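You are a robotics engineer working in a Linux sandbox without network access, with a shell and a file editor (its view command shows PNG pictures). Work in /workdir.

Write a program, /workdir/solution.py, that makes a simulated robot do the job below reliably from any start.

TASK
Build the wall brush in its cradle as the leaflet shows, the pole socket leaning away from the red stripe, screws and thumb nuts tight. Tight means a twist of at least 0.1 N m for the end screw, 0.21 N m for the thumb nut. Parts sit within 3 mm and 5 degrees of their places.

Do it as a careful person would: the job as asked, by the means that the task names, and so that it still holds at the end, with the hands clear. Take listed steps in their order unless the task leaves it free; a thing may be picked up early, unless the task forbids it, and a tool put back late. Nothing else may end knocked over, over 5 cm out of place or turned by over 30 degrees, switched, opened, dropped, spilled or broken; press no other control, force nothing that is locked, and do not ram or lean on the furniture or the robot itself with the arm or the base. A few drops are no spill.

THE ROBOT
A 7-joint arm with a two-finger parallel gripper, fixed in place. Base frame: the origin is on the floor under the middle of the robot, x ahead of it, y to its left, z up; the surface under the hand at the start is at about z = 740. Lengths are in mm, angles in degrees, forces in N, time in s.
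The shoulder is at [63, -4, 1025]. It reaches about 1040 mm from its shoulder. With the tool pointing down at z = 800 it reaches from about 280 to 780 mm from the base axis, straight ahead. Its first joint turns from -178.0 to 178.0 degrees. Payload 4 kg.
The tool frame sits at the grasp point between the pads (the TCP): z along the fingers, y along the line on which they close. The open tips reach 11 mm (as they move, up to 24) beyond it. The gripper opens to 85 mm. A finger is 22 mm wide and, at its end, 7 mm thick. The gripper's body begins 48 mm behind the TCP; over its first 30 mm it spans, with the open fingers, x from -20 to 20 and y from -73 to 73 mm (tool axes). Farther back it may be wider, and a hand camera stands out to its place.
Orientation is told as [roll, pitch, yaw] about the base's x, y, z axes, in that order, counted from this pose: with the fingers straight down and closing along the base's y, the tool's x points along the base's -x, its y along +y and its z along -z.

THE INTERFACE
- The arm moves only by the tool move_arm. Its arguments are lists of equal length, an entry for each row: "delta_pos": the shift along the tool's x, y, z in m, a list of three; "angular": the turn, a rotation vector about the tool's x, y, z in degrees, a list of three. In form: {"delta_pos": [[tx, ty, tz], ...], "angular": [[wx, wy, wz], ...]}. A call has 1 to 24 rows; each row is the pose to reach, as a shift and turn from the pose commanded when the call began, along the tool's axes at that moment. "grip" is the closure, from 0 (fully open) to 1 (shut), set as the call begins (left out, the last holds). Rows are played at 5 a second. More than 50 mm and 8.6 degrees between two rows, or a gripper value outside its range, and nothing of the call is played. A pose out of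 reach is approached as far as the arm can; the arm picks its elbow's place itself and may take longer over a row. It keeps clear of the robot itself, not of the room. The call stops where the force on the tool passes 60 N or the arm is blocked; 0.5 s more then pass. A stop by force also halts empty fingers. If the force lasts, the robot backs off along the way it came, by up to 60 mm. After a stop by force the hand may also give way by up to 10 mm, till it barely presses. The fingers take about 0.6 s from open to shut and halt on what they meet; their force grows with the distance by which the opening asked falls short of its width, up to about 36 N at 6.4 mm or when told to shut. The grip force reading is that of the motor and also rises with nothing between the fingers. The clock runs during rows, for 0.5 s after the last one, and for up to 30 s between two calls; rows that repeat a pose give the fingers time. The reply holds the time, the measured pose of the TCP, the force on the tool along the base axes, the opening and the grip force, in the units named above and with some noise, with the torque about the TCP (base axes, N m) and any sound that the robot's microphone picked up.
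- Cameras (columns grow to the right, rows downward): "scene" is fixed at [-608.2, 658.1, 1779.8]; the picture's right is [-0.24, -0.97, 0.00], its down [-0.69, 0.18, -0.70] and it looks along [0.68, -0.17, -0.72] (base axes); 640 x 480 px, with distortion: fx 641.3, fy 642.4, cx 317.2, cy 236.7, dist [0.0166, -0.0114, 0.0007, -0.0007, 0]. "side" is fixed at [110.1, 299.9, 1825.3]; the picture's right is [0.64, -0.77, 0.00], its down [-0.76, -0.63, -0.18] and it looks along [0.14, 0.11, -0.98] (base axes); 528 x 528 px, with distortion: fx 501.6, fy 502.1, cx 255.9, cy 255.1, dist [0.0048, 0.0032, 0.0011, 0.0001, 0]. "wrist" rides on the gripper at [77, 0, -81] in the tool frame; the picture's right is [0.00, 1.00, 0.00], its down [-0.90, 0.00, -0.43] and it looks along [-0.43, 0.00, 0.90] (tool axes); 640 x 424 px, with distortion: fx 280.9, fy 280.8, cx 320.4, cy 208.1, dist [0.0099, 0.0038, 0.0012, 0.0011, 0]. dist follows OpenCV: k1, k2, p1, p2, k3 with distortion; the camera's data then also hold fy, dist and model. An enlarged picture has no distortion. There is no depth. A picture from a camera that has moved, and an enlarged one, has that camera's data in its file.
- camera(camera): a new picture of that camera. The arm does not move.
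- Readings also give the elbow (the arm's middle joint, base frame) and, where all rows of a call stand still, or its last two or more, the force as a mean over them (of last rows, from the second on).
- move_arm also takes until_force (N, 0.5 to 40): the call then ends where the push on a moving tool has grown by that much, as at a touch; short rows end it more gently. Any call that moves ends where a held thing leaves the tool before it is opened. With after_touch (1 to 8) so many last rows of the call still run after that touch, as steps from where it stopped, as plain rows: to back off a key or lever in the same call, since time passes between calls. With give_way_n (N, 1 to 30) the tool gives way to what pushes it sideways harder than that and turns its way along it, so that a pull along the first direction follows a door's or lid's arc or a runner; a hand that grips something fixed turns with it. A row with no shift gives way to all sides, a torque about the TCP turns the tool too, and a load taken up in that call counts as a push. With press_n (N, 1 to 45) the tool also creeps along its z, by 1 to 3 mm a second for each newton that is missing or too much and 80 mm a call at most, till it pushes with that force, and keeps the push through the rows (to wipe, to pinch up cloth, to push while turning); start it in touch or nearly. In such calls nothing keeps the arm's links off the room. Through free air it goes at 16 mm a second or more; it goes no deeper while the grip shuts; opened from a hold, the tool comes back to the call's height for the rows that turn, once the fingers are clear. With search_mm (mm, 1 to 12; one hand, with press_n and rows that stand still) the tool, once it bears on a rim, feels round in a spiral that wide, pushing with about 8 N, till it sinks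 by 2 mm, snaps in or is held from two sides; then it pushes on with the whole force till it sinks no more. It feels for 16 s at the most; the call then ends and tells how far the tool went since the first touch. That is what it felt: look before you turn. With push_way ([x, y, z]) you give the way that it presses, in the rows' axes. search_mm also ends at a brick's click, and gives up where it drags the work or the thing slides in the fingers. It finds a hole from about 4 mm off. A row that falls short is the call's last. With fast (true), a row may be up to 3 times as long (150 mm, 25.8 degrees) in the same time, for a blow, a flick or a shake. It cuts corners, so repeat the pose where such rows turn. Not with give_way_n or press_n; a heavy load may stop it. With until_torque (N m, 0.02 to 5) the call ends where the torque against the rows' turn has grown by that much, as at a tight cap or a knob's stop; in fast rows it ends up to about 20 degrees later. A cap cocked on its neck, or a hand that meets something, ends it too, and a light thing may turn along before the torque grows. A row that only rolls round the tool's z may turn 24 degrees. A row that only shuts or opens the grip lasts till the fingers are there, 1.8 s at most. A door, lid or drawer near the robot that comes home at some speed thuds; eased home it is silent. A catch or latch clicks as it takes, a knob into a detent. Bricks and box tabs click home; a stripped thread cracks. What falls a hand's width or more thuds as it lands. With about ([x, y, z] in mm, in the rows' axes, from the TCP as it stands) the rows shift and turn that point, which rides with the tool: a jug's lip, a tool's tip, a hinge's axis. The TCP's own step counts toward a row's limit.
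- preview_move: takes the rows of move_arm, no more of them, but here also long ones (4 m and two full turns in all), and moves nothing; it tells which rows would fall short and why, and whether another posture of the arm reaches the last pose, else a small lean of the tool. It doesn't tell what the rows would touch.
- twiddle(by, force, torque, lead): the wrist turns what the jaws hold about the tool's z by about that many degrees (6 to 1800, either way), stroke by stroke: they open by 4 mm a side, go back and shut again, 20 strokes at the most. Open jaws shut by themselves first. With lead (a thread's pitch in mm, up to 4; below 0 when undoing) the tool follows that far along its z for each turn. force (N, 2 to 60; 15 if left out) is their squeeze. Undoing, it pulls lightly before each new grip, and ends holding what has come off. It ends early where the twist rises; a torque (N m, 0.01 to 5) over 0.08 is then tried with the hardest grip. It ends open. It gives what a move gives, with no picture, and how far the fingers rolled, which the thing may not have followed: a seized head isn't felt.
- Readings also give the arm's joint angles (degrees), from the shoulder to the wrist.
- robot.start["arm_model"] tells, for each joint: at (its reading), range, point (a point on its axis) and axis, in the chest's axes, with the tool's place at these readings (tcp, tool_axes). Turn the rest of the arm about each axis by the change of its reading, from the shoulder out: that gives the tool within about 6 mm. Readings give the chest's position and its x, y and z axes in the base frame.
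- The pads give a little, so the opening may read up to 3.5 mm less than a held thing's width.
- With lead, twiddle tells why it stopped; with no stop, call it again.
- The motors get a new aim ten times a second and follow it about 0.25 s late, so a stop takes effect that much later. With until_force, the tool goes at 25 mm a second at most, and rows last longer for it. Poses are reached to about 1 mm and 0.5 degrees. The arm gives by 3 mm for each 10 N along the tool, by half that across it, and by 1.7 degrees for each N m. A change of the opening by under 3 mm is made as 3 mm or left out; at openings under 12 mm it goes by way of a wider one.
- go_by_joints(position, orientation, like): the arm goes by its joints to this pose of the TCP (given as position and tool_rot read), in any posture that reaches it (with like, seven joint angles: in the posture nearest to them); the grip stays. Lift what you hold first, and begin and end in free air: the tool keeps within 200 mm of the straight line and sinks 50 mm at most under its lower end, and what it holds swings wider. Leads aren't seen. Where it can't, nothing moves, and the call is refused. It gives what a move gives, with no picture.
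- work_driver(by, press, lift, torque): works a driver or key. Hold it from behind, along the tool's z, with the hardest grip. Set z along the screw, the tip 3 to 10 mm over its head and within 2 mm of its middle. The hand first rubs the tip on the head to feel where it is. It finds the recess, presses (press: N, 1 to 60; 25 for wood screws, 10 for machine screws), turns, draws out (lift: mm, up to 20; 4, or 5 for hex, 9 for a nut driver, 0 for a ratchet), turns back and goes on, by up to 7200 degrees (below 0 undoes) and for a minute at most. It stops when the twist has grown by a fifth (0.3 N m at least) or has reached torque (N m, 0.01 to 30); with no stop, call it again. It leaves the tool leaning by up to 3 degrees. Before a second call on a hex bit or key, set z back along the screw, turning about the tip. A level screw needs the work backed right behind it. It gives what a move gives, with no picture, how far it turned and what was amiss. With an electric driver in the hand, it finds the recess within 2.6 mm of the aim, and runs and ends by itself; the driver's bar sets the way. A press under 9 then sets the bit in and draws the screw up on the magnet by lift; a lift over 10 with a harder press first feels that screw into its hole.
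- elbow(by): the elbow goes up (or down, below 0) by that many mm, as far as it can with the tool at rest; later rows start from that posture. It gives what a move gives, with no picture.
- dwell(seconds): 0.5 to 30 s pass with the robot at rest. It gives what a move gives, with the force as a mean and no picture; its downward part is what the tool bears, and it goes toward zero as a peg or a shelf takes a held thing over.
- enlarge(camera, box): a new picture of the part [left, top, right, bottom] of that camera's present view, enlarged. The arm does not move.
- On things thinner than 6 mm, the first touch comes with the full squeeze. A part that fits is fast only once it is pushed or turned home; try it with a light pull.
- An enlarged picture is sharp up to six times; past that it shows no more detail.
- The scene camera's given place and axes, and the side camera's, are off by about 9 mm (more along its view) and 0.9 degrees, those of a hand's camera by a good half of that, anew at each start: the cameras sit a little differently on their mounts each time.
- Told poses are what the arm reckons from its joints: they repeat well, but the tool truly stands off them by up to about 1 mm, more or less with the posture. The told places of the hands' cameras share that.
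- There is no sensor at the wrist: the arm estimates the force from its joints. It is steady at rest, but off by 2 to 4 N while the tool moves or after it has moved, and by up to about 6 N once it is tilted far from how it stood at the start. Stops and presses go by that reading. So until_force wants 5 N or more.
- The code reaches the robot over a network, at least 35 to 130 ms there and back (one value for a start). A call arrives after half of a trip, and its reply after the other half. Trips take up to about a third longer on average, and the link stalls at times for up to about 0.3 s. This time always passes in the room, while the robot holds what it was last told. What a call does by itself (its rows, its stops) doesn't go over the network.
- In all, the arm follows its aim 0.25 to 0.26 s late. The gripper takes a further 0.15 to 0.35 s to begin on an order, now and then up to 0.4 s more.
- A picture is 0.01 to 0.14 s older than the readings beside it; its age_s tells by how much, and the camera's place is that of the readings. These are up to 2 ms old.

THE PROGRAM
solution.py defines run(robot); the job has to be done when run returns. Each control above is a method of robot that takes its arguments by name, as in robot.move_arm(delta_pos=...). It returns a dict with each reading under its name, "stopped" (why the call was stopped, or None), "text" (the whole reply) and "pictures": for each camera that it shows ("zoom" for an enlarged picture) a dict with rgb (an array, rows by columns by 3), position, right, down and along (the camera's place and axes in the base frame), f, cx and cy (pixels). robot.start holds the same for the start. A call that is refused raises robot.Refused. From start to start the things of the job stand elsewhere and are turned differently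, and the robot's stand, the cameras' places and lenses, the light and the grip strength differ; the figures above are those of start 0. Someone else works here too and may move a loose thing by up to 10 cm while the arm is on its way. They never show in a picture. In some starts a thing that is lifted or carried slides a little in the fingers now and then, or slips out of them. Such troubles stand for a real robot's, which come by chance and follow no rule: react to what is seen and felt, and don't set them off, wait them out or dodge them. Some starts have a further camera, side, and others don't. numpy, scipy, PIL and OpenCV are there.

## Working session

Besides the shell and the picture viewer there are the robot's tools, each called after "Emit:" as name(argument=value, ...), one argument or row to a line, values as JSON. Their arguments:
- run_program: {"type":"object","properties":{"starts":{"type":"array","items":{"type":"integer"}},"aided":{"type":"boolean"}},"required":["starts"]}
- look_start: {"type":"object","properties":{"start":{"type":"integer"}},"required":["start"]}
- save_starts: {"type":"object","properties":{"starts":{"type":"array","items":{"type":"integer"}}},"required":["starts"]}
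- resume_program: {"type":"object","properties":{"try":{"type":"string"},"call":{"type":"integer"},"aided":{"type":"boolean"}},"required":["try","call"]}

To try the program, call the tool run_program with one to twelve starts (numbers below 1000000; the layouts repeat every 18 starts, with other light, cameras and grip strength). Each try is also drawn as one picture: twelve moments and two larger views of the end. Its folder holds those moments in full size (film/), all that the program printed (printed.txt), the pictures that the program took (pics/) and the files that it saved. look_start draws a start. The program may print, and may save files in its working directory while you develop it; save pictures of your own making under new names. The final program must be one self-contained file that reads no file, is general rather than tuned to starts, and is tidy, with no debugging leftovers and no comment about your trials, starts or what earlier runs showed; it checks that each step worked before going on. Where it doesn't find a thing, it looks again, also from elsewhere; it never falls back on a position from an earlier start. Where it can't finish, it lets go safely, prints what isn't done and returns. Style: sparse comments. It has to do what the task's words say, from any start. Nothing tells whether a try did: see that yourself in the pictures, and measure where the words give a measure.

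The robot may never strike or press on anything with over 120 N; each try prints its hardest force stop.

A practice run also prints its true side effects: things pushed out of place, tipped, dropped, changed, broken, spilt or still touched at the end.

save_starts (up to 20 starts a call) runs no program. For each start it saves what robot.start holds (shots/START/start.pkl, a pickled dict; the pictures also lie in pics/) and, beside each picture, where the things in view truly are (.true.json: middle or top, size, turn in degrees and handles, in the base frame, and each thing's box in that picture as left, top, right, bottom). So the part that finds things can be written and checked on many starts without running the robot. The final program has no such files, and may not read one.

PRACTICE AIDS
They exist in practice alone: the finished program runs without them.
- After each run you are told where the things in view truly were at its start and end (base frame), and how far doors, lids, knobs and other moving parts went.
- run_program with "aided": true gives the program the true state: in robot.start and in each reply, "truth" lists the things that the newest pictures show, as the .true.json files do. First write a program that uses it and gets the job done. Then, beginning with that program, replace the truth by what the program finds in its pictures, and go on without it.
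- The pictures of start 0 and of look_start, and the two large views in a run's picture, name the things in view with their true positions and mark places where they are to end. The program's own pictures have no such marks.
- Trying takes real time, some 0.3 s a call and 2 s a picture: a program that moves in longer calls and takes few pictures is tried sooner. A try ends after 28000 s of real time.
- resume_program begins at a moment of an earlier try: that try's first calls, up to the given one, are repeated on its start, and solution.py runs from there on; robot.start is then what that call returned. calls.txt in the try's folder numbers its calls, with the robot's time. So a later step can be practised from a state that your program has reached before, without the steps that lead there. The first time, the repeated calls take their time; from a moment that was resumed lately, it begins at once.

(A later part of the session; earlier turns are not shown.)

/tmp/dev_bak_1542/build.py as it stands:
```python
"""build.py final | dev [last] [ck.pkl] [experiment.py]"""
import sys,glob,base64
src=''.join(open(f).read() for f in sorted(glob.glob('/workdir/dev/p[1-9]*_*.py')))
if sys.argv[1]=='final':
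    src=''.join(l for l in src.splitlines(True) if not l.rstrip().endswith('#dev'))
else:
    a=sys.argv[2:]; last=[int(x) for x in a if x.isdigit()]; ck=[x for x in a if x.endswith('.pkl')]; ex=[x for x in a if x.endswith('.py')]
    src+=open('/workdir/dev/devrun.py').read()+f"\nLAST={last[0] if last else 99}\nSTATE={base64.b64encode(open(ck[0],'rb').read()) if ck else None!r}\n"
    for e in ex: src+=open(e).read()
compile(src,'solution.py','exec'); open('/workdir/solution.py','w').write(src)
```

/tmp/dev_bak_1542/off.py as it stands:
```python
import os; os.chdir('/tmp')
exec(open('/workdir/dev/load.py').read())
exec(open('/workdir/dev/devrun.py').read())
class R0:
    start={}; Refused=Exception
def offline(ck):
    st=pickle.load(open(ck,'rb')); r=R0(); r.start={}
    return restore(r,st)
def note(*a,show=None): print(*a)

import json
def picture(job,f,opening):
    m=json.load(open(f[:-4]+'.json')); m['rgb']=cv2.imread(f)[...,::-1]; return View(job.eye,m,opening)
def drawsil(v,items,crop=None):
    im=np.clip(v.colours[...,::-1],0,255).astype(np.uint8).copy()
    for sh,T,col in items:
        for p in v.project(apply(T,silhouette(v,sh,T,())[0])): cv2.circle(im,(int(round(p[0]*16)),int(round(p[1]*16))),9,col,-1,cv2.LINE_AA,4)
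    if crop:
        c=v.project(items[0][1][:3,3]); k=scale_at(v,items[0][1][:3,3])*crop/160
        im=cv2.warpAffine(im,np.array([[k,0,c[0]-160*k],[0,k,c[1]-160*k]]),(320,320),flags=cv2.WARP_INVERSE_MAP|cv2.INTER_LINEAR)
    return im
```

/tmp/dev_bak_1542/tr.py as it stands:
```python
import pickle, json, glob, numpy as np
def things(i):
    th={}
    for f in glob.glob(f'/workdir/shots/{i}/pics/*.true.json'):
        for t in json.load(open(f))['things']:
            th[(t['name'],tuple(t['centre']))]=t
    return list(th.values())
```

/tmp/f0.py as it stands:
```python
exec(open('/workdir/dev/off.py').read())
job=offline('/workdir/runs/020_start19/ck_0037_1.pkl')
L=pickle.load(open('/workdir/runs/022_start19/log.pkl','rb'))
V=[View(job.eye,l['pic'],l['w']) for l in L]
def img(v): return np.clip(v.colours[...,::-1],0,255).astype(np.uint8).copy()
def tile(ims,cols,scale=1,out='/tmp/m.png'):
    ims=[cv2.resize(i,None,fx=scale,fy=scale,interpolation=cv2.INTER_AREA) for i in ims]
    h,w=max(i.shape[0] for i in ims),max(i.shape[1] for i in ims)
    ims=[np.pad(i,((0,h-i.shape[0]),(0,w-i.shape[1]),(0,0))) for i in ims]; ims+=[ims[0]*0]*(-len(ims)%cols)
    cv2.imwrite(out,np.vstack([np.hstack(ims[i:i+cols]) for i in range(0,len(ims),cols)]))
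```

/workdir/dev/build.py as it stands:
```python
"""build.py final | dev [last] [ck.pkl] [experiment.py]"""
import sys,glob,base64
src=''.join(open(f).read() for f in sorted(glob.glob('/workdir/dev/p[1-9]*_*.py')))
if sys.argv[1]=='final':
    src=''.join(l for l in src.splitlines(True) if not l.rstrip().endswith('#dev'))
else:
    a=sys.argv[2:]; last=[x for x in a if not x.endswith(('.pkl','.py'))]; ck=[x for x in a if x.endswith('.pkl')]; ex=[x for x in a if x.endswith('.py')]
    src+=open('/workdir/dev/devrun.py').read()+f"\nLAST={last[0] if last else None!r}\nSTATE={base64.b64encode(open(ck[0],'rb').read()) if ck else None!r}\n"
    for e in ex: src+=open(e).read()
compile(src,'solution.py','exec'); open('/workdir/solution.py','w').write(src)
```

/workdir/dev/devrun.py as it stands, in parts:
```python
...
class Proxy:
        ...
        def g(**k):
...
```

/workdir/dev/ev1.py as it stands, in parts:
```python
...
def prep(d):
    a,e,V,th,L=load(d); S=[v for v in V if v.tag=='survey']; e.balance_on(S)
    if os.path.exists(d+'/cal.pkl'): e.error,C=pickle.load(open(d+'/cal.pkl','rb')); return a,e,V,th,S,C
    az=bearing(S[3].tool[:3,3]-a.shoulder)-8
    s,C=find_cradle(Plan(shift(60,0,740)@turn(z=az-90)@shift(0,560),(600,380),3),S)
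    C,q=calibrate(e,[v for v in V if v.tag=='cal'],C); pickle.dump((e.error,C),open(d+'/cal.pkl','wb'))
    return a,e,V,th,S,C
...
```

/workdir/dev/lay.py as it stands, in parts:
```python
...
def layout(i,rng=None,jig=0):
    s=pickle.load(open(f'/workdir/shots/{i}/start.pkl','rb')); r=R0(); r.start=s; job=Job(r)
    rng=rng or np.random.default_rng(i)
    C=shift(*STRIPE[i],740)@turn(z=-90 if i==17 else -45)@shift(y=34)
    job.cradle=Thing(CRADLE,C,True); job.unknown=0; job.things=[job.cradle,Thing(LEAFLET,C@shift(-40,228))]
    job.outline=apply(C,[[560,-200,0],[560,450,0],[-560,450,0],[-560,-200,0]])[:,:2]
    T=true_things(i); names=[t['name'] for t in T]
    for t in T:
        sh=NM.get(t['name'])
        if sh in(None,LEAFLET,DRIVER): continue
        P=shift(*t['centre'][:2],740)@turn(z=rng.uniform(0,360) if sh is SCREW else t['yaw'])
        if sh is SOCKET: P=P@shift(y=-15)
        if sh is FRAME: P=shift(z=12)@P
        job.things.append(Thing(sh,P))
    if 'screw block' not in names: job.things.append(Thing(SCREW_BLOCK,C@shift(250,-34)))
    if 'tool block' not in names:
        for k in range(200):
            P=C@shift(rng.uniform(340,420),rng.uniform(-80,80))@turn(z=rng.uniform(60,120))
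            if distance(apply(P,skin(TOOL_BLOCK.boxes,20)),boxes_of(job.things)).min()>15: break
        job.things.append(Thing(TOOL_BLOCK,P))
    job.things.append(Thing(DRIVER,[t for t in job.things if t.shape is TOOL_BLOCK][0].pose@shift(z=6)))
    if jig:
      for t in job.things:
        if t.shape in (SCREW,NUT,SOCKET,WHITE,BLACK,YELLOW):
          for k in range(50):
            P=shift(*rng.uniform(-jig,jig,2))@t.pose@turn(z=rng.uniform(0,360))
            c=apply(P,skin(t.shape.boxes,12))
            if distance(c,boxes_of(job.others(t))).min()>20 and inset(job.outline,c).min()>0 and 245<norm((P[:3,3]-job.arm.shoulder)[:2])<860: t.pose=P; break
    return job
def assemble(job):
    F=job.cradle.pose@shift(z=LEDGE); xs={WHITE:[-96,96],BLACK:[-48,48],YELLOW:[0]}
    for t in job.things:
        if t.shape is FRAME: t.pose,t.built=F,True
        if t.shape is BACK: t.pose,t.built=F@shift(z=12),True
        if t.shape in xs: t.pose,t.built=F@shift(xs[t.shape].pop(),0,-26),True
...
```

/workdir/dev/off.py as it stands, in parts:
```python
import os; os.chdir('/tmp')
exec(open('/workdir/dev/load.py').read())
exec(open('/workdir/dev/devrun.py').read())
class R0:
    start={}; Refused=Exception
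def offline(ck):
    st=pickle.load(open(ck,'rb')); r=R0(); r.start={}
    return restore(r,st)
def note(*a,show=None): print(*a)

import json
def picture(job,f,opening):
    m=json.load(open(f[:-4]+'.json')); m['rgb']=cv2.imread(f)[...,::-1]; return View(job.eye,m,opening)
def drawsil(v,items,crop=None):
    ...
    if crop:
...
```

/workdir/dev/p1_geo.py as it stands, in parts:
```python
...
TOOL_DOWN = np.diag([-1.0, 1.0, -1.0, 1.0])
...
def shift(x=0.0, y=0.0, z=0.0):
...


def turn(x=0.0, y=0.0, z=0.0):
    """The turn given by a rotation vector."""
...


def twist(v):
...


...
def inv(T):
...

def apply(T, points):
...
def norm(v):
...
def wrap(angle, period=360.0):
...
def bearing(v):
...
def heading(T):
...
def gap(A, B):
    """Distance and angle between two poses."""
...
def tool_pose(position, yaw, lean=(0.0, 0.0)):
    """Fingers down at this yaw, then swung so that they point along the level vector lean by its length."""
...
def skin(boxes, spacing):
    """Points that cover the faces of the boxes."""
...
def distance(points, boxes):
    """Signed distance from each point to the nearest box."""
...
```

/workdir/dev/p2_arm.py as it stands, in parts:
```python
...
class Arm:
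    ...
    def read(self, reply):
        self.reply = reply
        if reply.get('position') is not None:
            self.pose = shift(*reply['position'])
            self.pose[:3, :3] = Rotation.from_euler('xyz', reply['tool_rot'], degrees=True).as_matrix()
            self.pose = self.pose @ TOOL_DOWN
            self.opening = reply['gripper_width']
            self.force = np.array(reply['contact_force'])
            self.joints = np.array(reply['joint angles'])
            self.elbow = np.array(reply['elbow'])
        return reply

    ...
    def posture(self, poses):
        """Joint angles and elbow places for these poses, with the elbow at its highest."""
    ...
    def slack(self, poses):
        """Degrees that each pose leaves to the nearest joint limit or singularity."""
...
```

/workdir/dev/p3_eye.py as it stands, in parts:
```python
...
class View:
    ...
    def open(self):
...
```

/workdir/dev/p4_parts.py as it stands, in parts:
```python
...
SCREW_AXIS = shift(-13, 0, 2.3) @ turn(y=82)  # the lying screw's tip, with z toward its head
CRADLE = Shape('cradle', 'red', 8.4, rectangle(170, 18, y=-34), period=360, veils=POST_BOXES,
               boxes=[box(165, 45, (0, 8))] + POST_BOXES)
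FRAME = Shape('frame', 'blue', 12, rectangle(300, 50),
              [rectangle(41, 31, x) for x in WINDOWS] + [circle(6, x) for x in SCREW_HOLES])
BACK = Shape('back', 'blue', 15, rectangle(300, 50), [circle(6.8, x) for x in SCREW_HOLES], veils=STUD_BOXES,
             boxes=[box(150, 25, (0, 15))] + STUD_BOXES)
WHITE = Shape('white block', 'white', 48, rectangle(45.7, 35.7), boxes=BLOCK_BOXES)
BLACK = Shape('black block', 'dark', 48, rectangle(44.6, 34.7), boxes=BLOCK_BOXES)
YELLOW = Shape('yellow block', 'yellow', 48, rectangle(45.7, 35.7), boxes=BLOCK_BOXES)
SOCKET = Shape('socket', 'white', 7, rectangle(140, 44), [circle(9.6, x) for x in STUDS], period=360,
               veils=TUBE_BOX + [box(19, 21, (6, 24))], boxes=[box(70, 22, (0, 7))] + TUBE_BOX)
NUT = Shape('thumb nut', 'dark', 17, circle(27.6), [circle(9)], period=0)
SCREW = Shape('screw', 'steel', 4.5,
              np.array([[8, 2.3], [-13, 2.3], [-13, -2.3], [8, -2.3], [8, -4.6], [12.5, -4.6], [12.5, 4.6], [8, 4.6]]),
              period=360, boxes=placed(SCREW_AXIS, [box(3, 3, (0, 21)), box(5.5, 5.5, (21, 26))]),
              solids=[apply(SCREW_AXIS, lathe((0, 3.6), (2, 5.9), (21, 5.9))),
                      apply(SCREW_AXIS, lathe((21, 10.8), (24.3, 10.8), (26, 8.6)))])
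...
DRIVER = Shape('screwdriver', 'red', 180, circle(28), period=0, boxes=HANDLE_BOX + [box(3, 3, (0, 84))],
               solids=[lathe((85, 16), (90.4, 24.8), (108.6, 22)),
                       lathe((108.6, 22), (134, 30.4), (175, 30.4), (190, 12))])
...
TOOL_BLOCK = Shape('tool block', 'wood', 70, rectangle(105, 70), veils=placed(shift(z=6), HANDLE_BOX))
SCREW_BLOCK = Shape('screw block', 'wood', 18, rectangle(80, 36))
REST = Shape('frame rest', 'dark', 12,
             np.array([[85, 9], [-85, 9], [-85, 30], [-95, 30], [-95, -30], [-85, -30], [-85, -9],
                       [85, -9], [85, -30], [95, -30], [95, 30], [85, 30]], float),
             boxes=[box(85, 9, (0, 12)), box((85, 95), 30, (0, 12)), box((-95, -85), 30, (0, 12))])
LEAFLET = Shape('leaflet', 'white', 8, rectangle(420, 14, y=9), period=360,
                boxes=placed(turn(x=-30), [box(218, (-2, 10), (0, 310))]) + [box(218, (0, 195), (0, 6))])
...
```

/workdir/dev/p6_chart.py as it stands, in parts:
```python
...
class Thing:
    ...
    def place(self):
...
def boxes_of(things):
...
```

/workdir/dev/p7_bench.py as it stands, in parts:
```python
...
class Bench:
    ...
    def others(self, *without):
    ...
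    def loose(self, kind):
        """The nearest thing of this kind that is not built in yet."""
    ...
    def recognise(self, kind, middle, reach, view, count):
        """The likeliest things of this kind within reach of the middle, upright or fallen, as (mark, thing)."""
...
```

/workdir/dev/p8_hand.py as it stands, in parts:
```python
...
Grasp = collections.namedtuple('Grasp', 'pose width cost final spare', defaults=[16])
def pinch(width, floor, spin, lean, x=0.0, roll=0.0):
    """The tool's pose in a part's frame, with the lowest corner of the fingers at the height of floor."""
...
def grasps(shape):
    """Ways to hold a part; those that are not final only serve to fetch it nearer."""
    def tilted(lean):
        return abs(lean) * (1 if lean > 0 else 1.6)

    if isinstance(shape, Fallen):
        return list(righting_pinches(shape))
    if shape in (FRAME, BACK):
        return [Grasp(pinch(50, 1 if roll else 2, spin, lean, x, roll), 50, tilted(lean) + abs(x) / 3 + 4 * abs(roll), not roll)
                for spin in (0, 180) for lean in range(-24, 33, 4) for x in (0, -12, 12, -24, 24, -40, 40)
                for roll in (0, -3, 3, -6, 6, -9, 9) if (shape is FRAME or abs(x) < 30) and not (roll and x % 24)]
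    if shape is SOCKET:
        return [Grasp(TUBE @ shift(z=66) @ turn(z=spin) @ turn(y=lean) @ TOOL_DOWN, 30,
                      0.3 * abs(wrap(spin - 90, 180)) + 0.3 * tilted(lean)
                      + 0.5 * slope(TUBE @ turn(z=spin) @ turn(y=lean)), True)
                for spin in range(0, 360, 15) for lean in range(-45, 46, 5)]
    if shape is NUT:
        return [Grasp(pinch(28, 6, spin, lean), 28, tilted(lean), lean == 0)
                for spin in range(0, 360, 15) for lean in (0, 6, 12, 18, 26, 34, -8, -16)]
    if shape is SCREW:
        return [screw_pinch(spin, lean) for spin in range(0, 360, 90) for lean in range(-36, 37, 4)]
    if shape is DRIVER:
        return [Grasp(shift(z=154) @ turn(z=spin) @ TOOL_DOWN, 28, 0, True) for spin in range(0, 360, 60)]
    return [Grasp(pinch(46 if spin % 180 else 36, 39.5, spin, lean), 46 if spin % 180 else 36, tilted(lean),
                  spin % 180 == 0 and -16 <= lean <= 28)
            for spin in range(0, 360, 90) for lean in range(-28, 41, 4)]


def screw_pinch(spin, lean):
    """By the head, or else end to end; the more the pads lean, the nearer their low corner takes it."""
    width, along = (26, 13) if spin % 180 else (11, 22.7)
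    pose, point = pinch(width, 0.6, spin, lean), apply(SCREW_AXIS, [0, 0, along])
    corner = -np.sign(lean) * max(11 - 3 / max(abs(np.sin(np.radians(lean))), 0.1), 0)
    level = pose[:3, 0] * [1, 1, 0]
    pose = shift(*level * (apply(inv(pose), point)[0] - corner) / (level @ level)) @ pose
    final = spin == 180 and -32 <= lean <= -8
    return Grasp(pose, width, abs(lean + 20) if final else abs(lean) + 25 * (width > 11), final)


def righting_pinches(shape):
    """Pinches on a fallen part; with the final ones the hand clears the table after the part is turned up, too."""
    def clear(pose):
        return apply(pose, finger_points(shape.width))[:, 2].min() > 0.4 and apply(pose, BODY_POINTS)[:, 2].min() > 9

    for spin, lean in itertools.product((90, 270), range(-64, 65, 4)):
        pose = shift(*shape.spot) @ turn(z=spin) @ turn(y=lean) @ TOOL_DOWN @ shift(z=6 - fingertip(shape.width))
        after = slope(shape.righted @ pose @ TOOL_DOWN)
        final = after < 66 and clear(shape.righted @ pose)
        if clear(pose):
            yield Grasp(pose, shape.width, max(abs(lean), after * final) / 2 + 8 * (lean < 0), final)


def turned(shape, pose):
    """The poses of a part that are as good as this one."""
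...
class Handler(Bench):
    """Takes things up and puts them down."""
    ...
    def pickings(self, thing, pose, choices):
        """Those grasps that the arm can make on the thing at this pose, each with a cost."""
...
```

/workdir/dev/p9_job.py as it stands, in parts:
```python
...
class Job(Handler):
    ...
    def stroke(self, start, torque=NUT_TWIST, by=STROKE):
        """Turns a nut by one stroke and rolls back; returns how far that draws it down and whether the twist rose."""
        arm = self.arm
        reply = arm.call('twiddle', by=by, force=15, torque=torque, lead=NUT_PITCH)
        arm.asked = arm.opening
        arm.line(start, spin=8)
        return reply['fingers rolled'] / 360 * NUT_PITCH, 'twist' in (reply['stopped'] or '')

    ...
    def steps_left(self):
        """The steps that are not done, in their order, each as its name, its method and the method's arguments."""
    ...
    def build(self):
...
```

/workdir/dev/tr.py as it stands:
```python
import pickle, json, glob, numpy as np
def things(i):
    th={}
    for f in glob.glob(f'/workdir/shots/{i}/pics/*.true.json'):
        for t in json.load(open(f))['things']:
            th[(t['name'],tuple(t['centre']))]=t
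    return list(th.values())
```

```bash
cd /workdir; cat > /tmp/t4.py <<'E'
import sys; sys.argv=['x']
exec(open('/tmp/t2.py').read())
job=layout(0); arm=job.arm
print(arm.upper,arm.fore,arm.hand,arm.shoulder)
for z in (760,800,850,900,940,966,982,1000,1050):
    rs=np.arange(400,900,2.); P=[tool_pose([arm.shoulder[0]+r,arm.shoulder[1],z],0) for r in rs]
    print(z,rs[arm.posture(P)[0][:,3]>14].max(),rs[arm.posture(P)[0][:,3]>1].max())
for i in range(18):
    j=layout(i); C=inv(j.cradle.pose)
    print(i,j.arm.shoulder.round(),[(t['name'][:5],round(norm(np.array(t['centre'][:2])-j.arm.shoulder[:2])),apply(C,t['centre']).round()) for t in true_things(i) if t['name'] in('tool block','cross screwdriver')])
import glob
for d in sorted(glob.glob('/workdir/runs/020_*')):
    ck=sorted(glob.glob(d+'/ck_*'))[1]; j=offline(ck); C=inv(j.cradle.pose)
    print(d[-7:],[(t.shape.name[:5],round(norm(t.place[:2]-j.arm.shoulder[:2])),apply(C,t.place).round()) for t in j.things if t.shape in (TOOL_BLOCK,LEAFLET)])
E
python3 /tmp/t4.py
```

```text
420.76057324801707 314.48155748787553 309.50016155084637 [  60.     0.  1024.6]
760 728.0 732.0
800 724.0 730.0
850 716.0 722.0
900 706.0 710.0
940 694.0 698.0
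966 684.0 690.0
982 678.0 684.0
1000 670.0 676.0
1050 648.0 654.0
0 [  60.    0. 1025.] [('cross', 511, array([407., -85., 101.])), ('tool ', 512, array([407., -83.,  35.]))]
1 [  60.   -0. 1025.] [('cross', 533, array([ 385., -114.,  101.])), ('tool ', 534, array([ 385., -112.,   35.]))]
2 [  60.    0. 1025.] []
3 [  60.    0. 1025.] []
4 [  60.   -0. 1025.] [('cross', 599, array([ 397., -129.,  101.])), ('tool ', 599, array([ 396., -129.,   35.]))]
5 [  60.    0. 1025.] [('cross', 632, array([375., -83., 101.])), ('tool ', 632, array([374., -83.,  35.]))]
6 [  60.   -0. 1025.] []
7 [  60.    0. 1025.] [('cross', 648, array([393., -55., 101.])), ('tool ', 648, array([392., -55.,  35.]))]
8 [  60.    0. 1025.] [('cross', 559, array([427., -74., 101.])), ('tool ', 560, array([428., -73.,  35.]))]
9 [  60.    0. 1025.] []
10 [  60.    0. 1025.] [('cross', 611, array([373., -29., 101.])), ('tool ', 612, array([373., -28.,  35.]))]
11 [  60.    0. 1025.] [('cross', 510, array([398., -80., 101.])), ('tool ', 512, array([398., -79.,  35.]))]
12 [  60.   -0. 1025.] [('cross', 603, array([407., -83., 101.])), ('tool ', 603, array([407., -83.,  35.]))]
13 [  60.    0. 1025.] []
14 [  60.    0. 1025.] [('cross', 649, array([428., -40., 101.])), ('tool ', 651, array([429., -39.,  35.]))]
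15 [  60.   -0. 1025.] [('cross', 655, array([351., -23., 101.]))]
16 [  60.   -0. 1025.] []
17 [  60.    0. 1025.] []
start19 [('leafl', 724, array([-80., 192.,   0.])), ('tool ', 533, array([ 386., -113.,    0.]))]
start20 [('leafl', 813, array([-96., 236.,   0.])), ('tool ', 607, array([ 408., -131.,    0.]))]
start21 [('leafl', 805, array([-32., 232.,   0.])), ('tool ', 651, array([397., -61.,  -0.]))]
start23 [('leafl', 892, array([-108.,  256.,    0.])), ('tool ', 631, array([372., -84.,  -0.]))]
start24 [('leafl', 756, array([  0., 228.,  -0.])), ('tool ', 593, array([433., -36.,  -0.]))]
start25 [('leafl', 764, array([-56., 244.,   0.])), ('tool ', 646, array([391., -55.,  -0.]))]
start26 [('leafl', 788, array([ 68., 264.,   0.])), ('tool ', 559, array([427., -73.,  -0.]))]
start27 [('leafl', 784, array([-12., 208.,   0.])), ('tool ', 657, array([427., -41.,   0.]))]
```

```bash
cd /workdir; cat > /tmp/t5.py <<'E'
import sys; sys.argv=['x']
exec(open('/tmp/t2.py').read())
for i,k in ((1,0),(1,1),(15,1)):
    job=layout(i,np.random.default_rng(i+100),0); assemble(job); C=job.cradle.pose
    if i==15:
        for t in job.things:
            if t.shape is TOOL_BLOCK: t.pose=C@shift(351,-23)@turn(z=85)
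            if t.shape is DRIVER: t.pose=C@shift(351,-23,6)@turn(z=85)
    th=[t for t in job.things if t.shape is SCREW][k]; P=th.pose
    hole=C@shift(136,0,67); tg=turned(SCREW,hole@shift(z=-4)@inv(SCREW_AXIS))
    res=[]
    for yaw in range(0,360,20):
        th.pose=shift(*P[:3,3])@turn(z=yaw+heading(C))
        res.append((yaw,len(job.pickings(th,th.pose,[g for g in grasps(SCREW) if g.final])),len(job.pickings(th,th.pose,grasps(SCREW)))))
    print(i,apply(inv(C),th.place).round(),res)
E
python3 /tmp/t5.py
```

```text
1 [-61. -65.   0.] [(0, 0, 10), (20, 0, 5), (40, 0, 0), (60, 0, 0), (80, 0, 2), (100, 0, 0), (120, 0, 0), (140, 0, 0), (160, 0, 16), (180, 0, 10), (200, 0, 5), (220, 7, 16), (240, 7, 24), (260, 3, 14), (280, 0, 5), (300, 3, 12), (320, 6, 13), (340, 0, 16)]
1 [ 55. -64.   0.] [(0, 0, 5), (20, 0, 2), (40, 0, 0), (60, 0, 0), (80, 0, 0), (100, 0, 0), (120, 0, 0), (140, 0, 0), (160, 0, 2), (180, 0, 5), (200, 0, 2), (220, 7, 16), (240, 4, 14), (260, 1, 6), (280, 2, 7), (300, 4, 14), (320, 7, 16), (340, 0, 2)]
15 [380. 119.   0.] [(0, 0, 3), (20, 0, 13), (40, 0, 11), (60, 0, 2), (80, 0, 2), (100, 0, 5), (120, 0, 18), (140, 0, 3), (160, 0, 2), (180, 0, 3), (200, 4, 15), (220, 5, 10), (240, 0, 1), (260, 0, 1), (280, 0, 5), (300, 0, 12), (320, 0, 3), (340, 0, 2)]
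```

```bash
cd /workdir; python3 - <<'E'
import re
p='dev/p8_hand.py'; s=open(p).read()
s=s.replace("""        return [screw_pinch(spin, lean) for spin in range(0, 360, 90) for lean in range(-36, 37, 4)]
""","""        return [screw_pinch(spin, lean, offset) for spin in range(0, 360, 90) for lean in range(-36, 37, 4)
                for offset in (0, -8.5, 8.5) if offset * lean <= 70]
""")
old=s[s.index("def screw_pinch"):s.index("def righting_pinches")]
new='''def screw_pinch(spin, lean, offset):
    """By the head, or else end to end; the more the pads lean, the nearer their low corner takes it."""
    width, along = (26, 13) if spin % 180 else (11, 22.7)
    pose, point = pinch(width, 0.6, spin, lean), apply(SCREW_AXIS, [0, 0, along])
    corner = offset or -np.sign(lean) * max(11 - 3 / max(abs(np.sin(np.radians(lean))), 0.1), 0)
    level = pose[:3, 0] * [1, 1, 0]
    pose = shift(*level * (apply(inv(pose), point)[0] - corner) / (level @ level)) @ pose
    final = spin == 180 and -32 <= lean <= -8 and not offset
    return Grasp(pose, width, abs(lean + 20) if final else abs(lean) + 25 * (width > 11) + 2 * abs(offset), final)


'''
s=s.replace(old,new); open(p,'w').write(s)
p='dev/lay.py'; s=open(p).read()
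s=s.replace("""            P=C@shift(rng.uniform(340,420),rng.uniform(-80,80))@turn(z=rng.uniform(60,120))
            if distance""","""            P=C@shift(rng.uniform(340,420),rng.uniform(-130,0))@turn(z=rng.uniform(60,120))
            for t in T:
                if t['name']=='cross screwdriver': P[:2,3]=t['centre'][:2]
            if norm((P[:3,3]-job.arm.shoulder)[:2])<660 and distance""")
open(p,'w').write(s)
E
python3 /tmp/t5.py
```

```text
1 [-61. -65.   0.] [(0, 0, 17), (20, 0, 10), (40, 0, 4), (60, 0, 4), (80, 0, 13), (100, 0, 5), (120, 0, 4), (140, 0, 4), (160, 0, 29), (180, 0, 17), (200, 0, 10), (220, 7, 32), (240, 7, 54), (260, 3, 36), (280, 0, 15), (300, 3, 31), (320, 6, 28), (340, 0, 29)]
1 [ 55. -64.   0.] [(0, 0, 9), (20, 0, 12), (40, 0, 2), (60, 0, 0), (80, 0, 5), (100, 0, 7), (120, 0, 0), (140, 0, 2), (160, 0, 11), (180, 0, 9), (200, 0, 12), (220, 7, 30), (240, 4, 36), (260, 1, 17), (280, 2, 20), (300, 4, 36), (320, 7, 30), (340, 0, 11)]
15 [380. 119.   0.] [(0, 0, 6), (20, 0, 28), (40, 0, 22), (60, 0, 4), (80, 0, 4), (100, 0, 9), (120, 0, 34), (140, 0, 5), (160, 0, 3), (180, 0, 6), (200, 4, 33), (220, 5, 20), (240, 0, 4), (260, 0, 3), (280, 0, 10), (300, 0, 26), (320, 0, 5), (340, 0, 3)]
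```

```bash
cd /workdir; cat /tmp/f2.py; timeout 500 python3 /tmp/f2.py 2>&1 | cut -c1-220 | tail -40; ls runs/021_start19 runs/021_start19/pics | head -40
```

```text
exec(open('/tmp/f0.py').read())
K={'screwdriver':DRIVER,'white block':WHITE,'black block':BLACK,'yellow block':YELLOW,'thumb nut':NUT,'socket':SOCKET}
LAND=[(696,28),(239,546),(287,661),(138,671),(119,497),(592,229),(554,138),(642,419)]
far=[i for i,l in enumerate(L) if l['tag'].startswith('far')]; ims=[]
others=[t for t in job.things if t.shape in (CRADLE,LEAFLET,TOOL_BLOCK,SCREW_BLOCK,FRAME,BACK,REST)]
for i,p in zip(far,LAND):
    kind=K[L[i]['tag'][4:]]; print('=====',kind.name,p)
    mid=np.r_[np.array(p)+[20,-15],job.level]; res=[]
    for sh in [kind]*(kind is not DRIVER)+kind.fallen:
        t=time.time()
        plan=Plan(shift(*mid),[135+sh.radius]*2,3 if sh.radius>20 else 1.5)
        f=spot(sh,plan,[V[i]],others,job.outline,1)
        if f: res.append((f[0][0],sh,f[0][1]))
        print(' far ',sh.name,[(round(m,2),T[:2,3].round().tolist(),round(heading(T))) for m,T in f[:2]],round(time.time()-t,1))
    mid=min(res,key=lambda r:norm(r[2][:2,3]-p))[2][:3,3]; res=[]
    for sh in [kind]*(kind is not DRIVER)+kind.fallen:
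        t=time.time()
        plan=Plan(shift(*mid[:2],job.level),[25+1.2*sh.radius]*2,3 if sh.radius>40 else 1.5)
        f=spot(sh,plan,[V[i+1]],others,job.outline,-2)
        if f: res.append((f[0][0],sh,f[0][1]))
        print(' near',sh.name,[(round(m,2),round(refine(sh,T,[V[i+1]])[1],2),T[:3,3].round(1).tolist(),round(heading(T)),round(slope(T))) for m,T in f[:2]],round(time.time()-t,1))
    m,sh,T=max(res,key=lambda r:r[0]); ims.append(drawsil(V[i+1],[(sh,T,(0,255,0))]))
tile(ims,3,0.7)
===== screwdriver (696, 28)
 far  fallen screwdriver [(0.8, [695.0, 72.0], 179)] 0.4
 near fallen screwdriver [] 0.1
Traceback (most recent call last):
  File "/tmp/f2.py", line 22, in <module>
    m,sh,T=max(res,key=lambda r:r[0]); ims.append(drawsil(V[i+1],[(sh,T,(0,255,0))]))
           ~~~^^^^^^^^^^^^^^^^^^^^^^^
ValueError: max() iterable argument is empty
runs/021_start19:
calls.txt
film
film.png
fit_0258_sight.jpg
fit_0263_outline.jpg
fit_0266_whole.jpg
fit_0267_outline.jpg
fit_0268_head.jpg
fit_0271_whole.jpg
fit_0273_whole.jpg
fit_0281_whole.jpg
fit_0282_outline.jpg
fit_0283_head.jpg
fit_0290_whole.jpg
fit_0292_whole.jpg
fit_0297_whole.jpg
fit_0298_outline.jpg
fit_0299_head.jpg
fit_0303_whole.jpg
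fit_0305_whole.jpg
fit_0310_whole.jpg
fit_0311_outline.jpg
fit_0312_head.jpg
fit_0316_whole.jpg
fit_0318_whole.jpg
fit_0325_whole.jpg
fit_0326_outline.jpg
fit_0327_head.jpg
fit_0330_whole.jpg
fit_0332_whole.jpg
fit_0340_whole.jpg
fit_0341_outline.jpg
fit_0342_head.jpg
fit_0345_whole.jpg
fit_0347_whole.jpg
fit_0352_whole.jpg
fit_0353_outline.jpg
fit_0354_head.jpg
fit_0357_whole.jpg
```

```bash
cd /workdir; cat > /tmp/f3.py <<'E'
exec(open('/tmp/f0.py').read())
K={'screwdriver':DRIVER,'white block':WHITE,'black block':BLACK,'yellow block':YELLOW,'thumb nut':NUT,'socket':SOCKET}
LAND=[(696,28),(239,546),(287,661),(138,671),(119,497),(592,229),(554,138),(642,419)]
far=[i for i,l in enumerate(L) if l['tag'].startswith('far')]; ims=[]
job.things=[t for t in job.things if t.shape in (CRADLE,LEAFLET,TOOL_BLOCK,SCREW_BLOCK,FRAME,BACK,REST)]; job.held=None
for i,p in zip(far,LAND):
    kind=K[L[i]['tag'][4:]]; print('=====',kind.name,p); t=time.time()
    mid=np.r_[np.array(p)+[20,-15],job.level]
    f=job.recognise(kind,mid,145,V[i],4)
    if not f: continue
    th=min(f,key=lambda x:norm(x[1].place[:2]-p))[1]
    f=job.recognise(kind,th.place,25,V[i+1],1); print(round(time.time()-t,1))
    if f: ims.append(drawsil(V[i+1],[(f[0][1].shape,f[0][1].pose,(0,255,0))]))
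tile(ims,4,0.55)
E
python3 /tmp/f3.py 2>&1 | sed -E 's/np.float64//g; s/array//g' | cut -c1-220; cat /tmp/f0.py | tail -12
```

```text
===== screwdriver (696, 28)
recognise [(0.81, 0, ([695.,  72.])), (0.4, 0, ([696.,  98.]))]
recognise [(0.76, 0, ([696.,  70.]))]
0.7
===== white block (239, 546)
recognise [(1.02, 0, ([239., 544.])), (0.9, 3, ([238., 538.])), (0.68, 1, ([240., 548.])), (0.62, 2, ([237., 548.]))]
recognise [(1.01, 0, ([239., 544.])), (0.9, 3, ([242., 543.])), (0.72, 1, ([238., 544.])), (0.6, 2, ([228., 549.]))]
2.3
===== black block (287, 661)
recognise [(0.87, 0, ([285., 659.])), (0.71, 3, ([285., 660.])), (0.65, 1, ([287., 662.])), (0.58, 2, ([288., 658.]))]
recognise [(0.97, 0, ([287., 659.])), (0.73, 3, ([293., 660.])), (0.69, 1, ([283., 655.])), (0.61, 2, ([289., 659.]))]
2.2
===== yellow block (138, 671)
recognise [(0.79, 1, ([138., 669.])), (0.59, 0, ([141., 670.])), (0.47, 3, ([124., 671.])), (0.46, 2, ([137., 665.]))]
recognise [(0.8, 1, ([138., 669.])), (0.45, 0, ([142., 670.])), (0.38, 3, ([130., 669.])), (0.33, 2, ([129., 678.]))]
2.4
===== black block (119, 497)
recognise [(0.74, 2, ([119., 495.])), (0.63, 3, ([ 51., 417.])), (0.59, 0, ([ 63., 434.])), (0.56, 0, ([123., 497.]))]
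recognise [(0.63, 2, ([119., 496.])), (0.52, 1, ([122., 493.])), (0.44, 0, ([114., 499.])), (0.39, 3, ([117., 488.]))]
2.2
===== thumb nut (592, 229)
recognise [(0.94, 0, ([489., 126.])), (0.69, 1, ([592., 227.])), (0.63, 2, ([487., 123.])), (0.63, 1, ([487., 125.]))]
recognise [(0.66, 1, ([591., 224.])), (0.42, 2, ([592., 225.])), (0.38, 0, ([591., 227.]))]
1.0
===== thumb nut (554, 138)
recognise [(0.78, 0, ([553., 136.])), (0.7, 2, ([554., 136.])), (0.56, 1, ([556., 136.])), (0.53, 1, ([594., 226.]))]
recognise [(0.82, 2, ([553., 136.])), (0.67, 0, ([554., 137.])), (0.43, 1, ([552., 139.]))]
1.5
===== socket (642, 419)
recognise [(0.79, 2, ([644., 414.])), (0.61, 1, ([645., 410.])), (0.43, 2, ([680., 345.])), (0.43, 1, ([678., 336.]))]
recognise [(0.64, 2, ([644., 412.])), (0.59, 1, ([646., 406.])), (0.48, 0, ([643., 431.]))]
3.3
exec(open('/workdir/dev/off.py').read())
job=offline('/workdir/runs/020_start19/ck_0037_1.pkl')
L=pickle.load(open('/workdir/runs/022_start19/log.pkl','rb'))
V=[View(job.eye,l['pic'],l['w']) for l in L]
def img(v): return np.clip(v.colours[...,::-1],0,255).astype(np.uint8).copy()
def tile(ims,cols,scale=1,out='/tmp/m.png'):
    ims=[cv2.resize(i,None,fx=scale,fy=scale,interpolation=cv2.INTER_AREA) for i in ims]
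    h,w=max(i.shape[0] for i in ims),max(i.shape[1] for i in ims)
    ims=[np.pad(i,((0,h-i.shape[0]),(0,w-i.shape[1]),(0,0))) for i in ims]; ims+=[ims[0]*0]*(-len(ims)%cols)
    cv2.imwrite(out,np.vstack([np.hstack(ims[i:i+cols]) for i in range(0,len(ims),cols)]))
```

```bash
cd /workdir; cat > dev/mock.py <<'E'
# dry run of the whole job on a kinematic mock with perfect perception
__name__='x'
exec(open('/workdir/dev/lay.py').read())
import sys,traceback
LOG=[]
def note(*a,show=None):
    if str(a[0]).startswith('TROUBLE'): LOG.append(' '.join(map(str,a)))
def stepped(job,name): pass
def err(*a): return ''
_fit,_snug,_refine=fit,snug,refine
def fit(shape,pose,*a,**k): _fit(shape,pose,*a,**k); return pose,0.9
def snug(shape,pose,*a,**k): return pose,0.9
def refine(shape,pose,*a,**k): return pose,0.9
class Mock:
    Refused=type('Refused',(Exception,),{})
    def __init__(s,job): s.job=job; s.pose=job.arm.pose; s.w=85.; s.start=job.arm.robot.start; s.clock=0; s.turns=0; s.calls=0; s.minslack=99; s.q7=None
    def reply(s,**k):
        q,e=s.job.arm.posture(s.pose); s.calls+=1; s.clock+=0.6
        d=dict(position=s.pose[:3,3].tolist(),tool_rot=Rotation.from_matrix((s.pose@TOOL_DOWN)[:3,:3]).as_euler('xyz',degrees=True).tolist(),gripper_width=s.w,gripper_force=0,contact_force=[0,0,0],elbow=e[0],stopped=None,text='')
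        d['joint angles']=q[0]; d.update(k); return d
    def move_arm(s,delta_pos,angular,grip=None,**k):
        rows=[twist(np.r_[np.array(p)*1000,a]) for p,a in zip(delta_pos,angular)]
        for a,b in zip([np.eye(4)]+rows,rows):
            d,an=gap(a,b)
            if d>50 or an>8.6: raise s.Refused(f'row too long {d:.1f} {an:.1f}')
        sl=s.job.arm.slack([s.pose@r for r in rows]).min()
        if sl<-6: LOG.append(f'slack {sl:.0f} in '+'>'.join(f.name for f in traceback.extract_stack()[-8:-3]))
        s.pose=s.pose@rows[-1]; s.clock+=0.2*len(rows)
        if grip is not None: s.w=85*(1-grip) if grip<1 else s.width
        return s.reply()
    def elbow(s,by): return s.reply()
    def enlarge(s,camera,box):
        c=s.pose@s.job.eye.told_mount
        pic=dict(rgb=np.full((424,640,3),100,np.uint8),position=c[:3,3],right=c[:3,0],down=c[:3,1],along=c[:3,2],f=281,cx=320,cy=212)
        return s.reply(pictures={'zoom':pic})
    def work_driver(s,**k):
        tip=(s.pose@s.job.in_hand)[2,3]; s.pose=shift(z=808-tip)@s.pose; s.clock+=140
        return s.reply(stopped='the twist has grown')
    def twiddle(s,by,**k):
        s.turns+=by; s.clock+=3; s.w=36
        if s.turns>2300:
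            if by<50: s.turns=0
            return s.reply(stopped='the twist at the wrist rose',**{'fingers rolled':3})
        s.pose=s.pose@turn(z=by)@shift(z=by/360*1.25); return s.reply(**{'fingers rolled':by})
_pick=Handler.pick
def pick(self,thing,grasp): self.arm.robot.width=grasp.width; _pick(self,thing,grasp)
Handler.pick=pick
def mock(i,jig=0,seed=0,prep=None):
    job=layout(i,np.random.default_rng(i+100+seed),jig); job.middle=bearing(job.cradle.place-job.arm.shoulder); m=job.arm.robot=Mock(job); LOG.clear(); t=time.time()
    job.chart=lambda *a,**k:None
    def search(thing): LOG.append('search '+thing.shape.name)
    job.search=search
    if prep: prep(job)
    with contextlib.redirect_stdout(None): job.build()
    print(i,jig,[s[0] for s in job.steps_left()][:1],round(m.clock),m.calls,f'{time.time()-t:.0f}s',*[f'\n    {n}x {l[-500:]}' for l,n in collections.Counter(LOG).items()],flush=True)
    return job
if len(sys.argv)>1:
    for i in map(int,sys.argv[2:]): mock(i,int(sys.argv[1]))
E
(timeout 560 python3 dev/mock.py 0 0 2 4 6 8 10 12 14 16 > /tmp/ma.txt 2>&1 & timeout 560 python3 dev/mock.py 0 1 3 5 7 9 11 13 15 17 > /tmp/mb.txt 2>&1; wait); cat /tmp/ma.txt /tmp/mb.txt | cut -c1-250 | head -90
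```

```text
0 0 [] 1211 441 9s
2 0 [] 1232 450 12s
4 0 [] 1183 429 7s 
    1x slack -10 in build>lay_frame>take>go_for>grip
6 0 ['the screw at -136 mm'] 299 174 24s 
    6x TROUBLE the screw at -136 mm the screw cannot be reached  
    6x search screw
8 0 [] 1219 449 11s
10 0 [] 1235 455 11s
12 0 [] 1276 479 28s 
    1x slack -13 in build>lay_frame>take>go_for>grip 
    1x slack -9 in lay_frame>take>go_for>travel>travel
14 0 [] 1204 444 15s
16 0 [] 1236 454 20s
1 0 [] 1222 455 21s
3 0 [] 1214 446 16s
5 0 [] 1274 473 9s
7 0 [] 1203 436 9s
9 0 [] 1265 470 20s
11 0 [] 1221 450 22s
13 0 ['the yellow block at 0 mm'] 100 63 3s 
    6x TROUBLE the yellow block at 0 mm the yellow block cannot be reached  
    6x search yellow block
15 0 [] 1264 475 23s
17 0 [] 1269 470 22s
```

```bash
cd /workdir; cat > /tmp/t6.py <<'E'
import sys; sys.argv=['x']
exec(open('/workdir/dev/mock.py').read())
job=mock(6); C=job.cradle.pose
for t in job.things: print('   ',t.shape.name,apply(inv(C),t.place).round(),round(wrap(heading(inv(C)@t.pose))),'r',round(norm((t.place-job.arm.shoulder)[:2])), 'gap',round(float(distance(apply(t.pose,skin(t.shape.boxes,8)),boxes_of(job.others(t))).min()),1))
th=job.loose(SCREW); print(len(job.pickings(th,th.pose,grasps(SCREW))))
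E
python3 /tmp/t6.py
```

```text
6 0 ['the screw at -136 mm'] 299 174 31s 
    6x TROUBLE the screw at -136 mm the screw cannot be reached  
    6x search screw
    cradle [0. 0. 0.] 0 r 560 gap -3.0
    leaflet [-40. 228.   0.] 0 r 792 gap 141.6
    frame [ 0.  0. 40.] 0 r 560 gap -9.0
    white block [-96.   0.  14.] 0 r 582 gap -6.0
    black block [-48.   0.  14.] 0 r 570 gap -6.0
    yellow block [ 0.  0. 14.] 0 r 560 gap -6.0
    black block [48.  0. 14.] 0 r 555 gap -6.0
    white block [96.  0. 14.] 0 r 555 gap -6.0
    back [ 0.  0. 52.] 0 r 560 gap 0.0
    socket [267.  71.   0.] 54 r 652 gap 17.5
    screw [ 351. -176.    0.] 39 r 464 gap 16.9
    thumb nut [ -57. -226.    0.] 160 r 356 gap 35.0
    screw [ 287. -158.    0.] 60 r 446 gap 21.4
    thumb nut [ 183. -118.    0.] -73 r 448 gap 52.0
    frame rest [ -11. -162.    0.] 0 r 403 gap 35.0
    screw block [250. -34.   0.] 0 r 547 gap 17.6
    tool block [351. -88.   0.] 72 r 539 gap 0.9
    screwdriver [351. -88.   6.] 72 r 539 gap -32.0
0
```

```bash
cd /workdir; python3 dev/build.py dev
```

```text
(no output)
```

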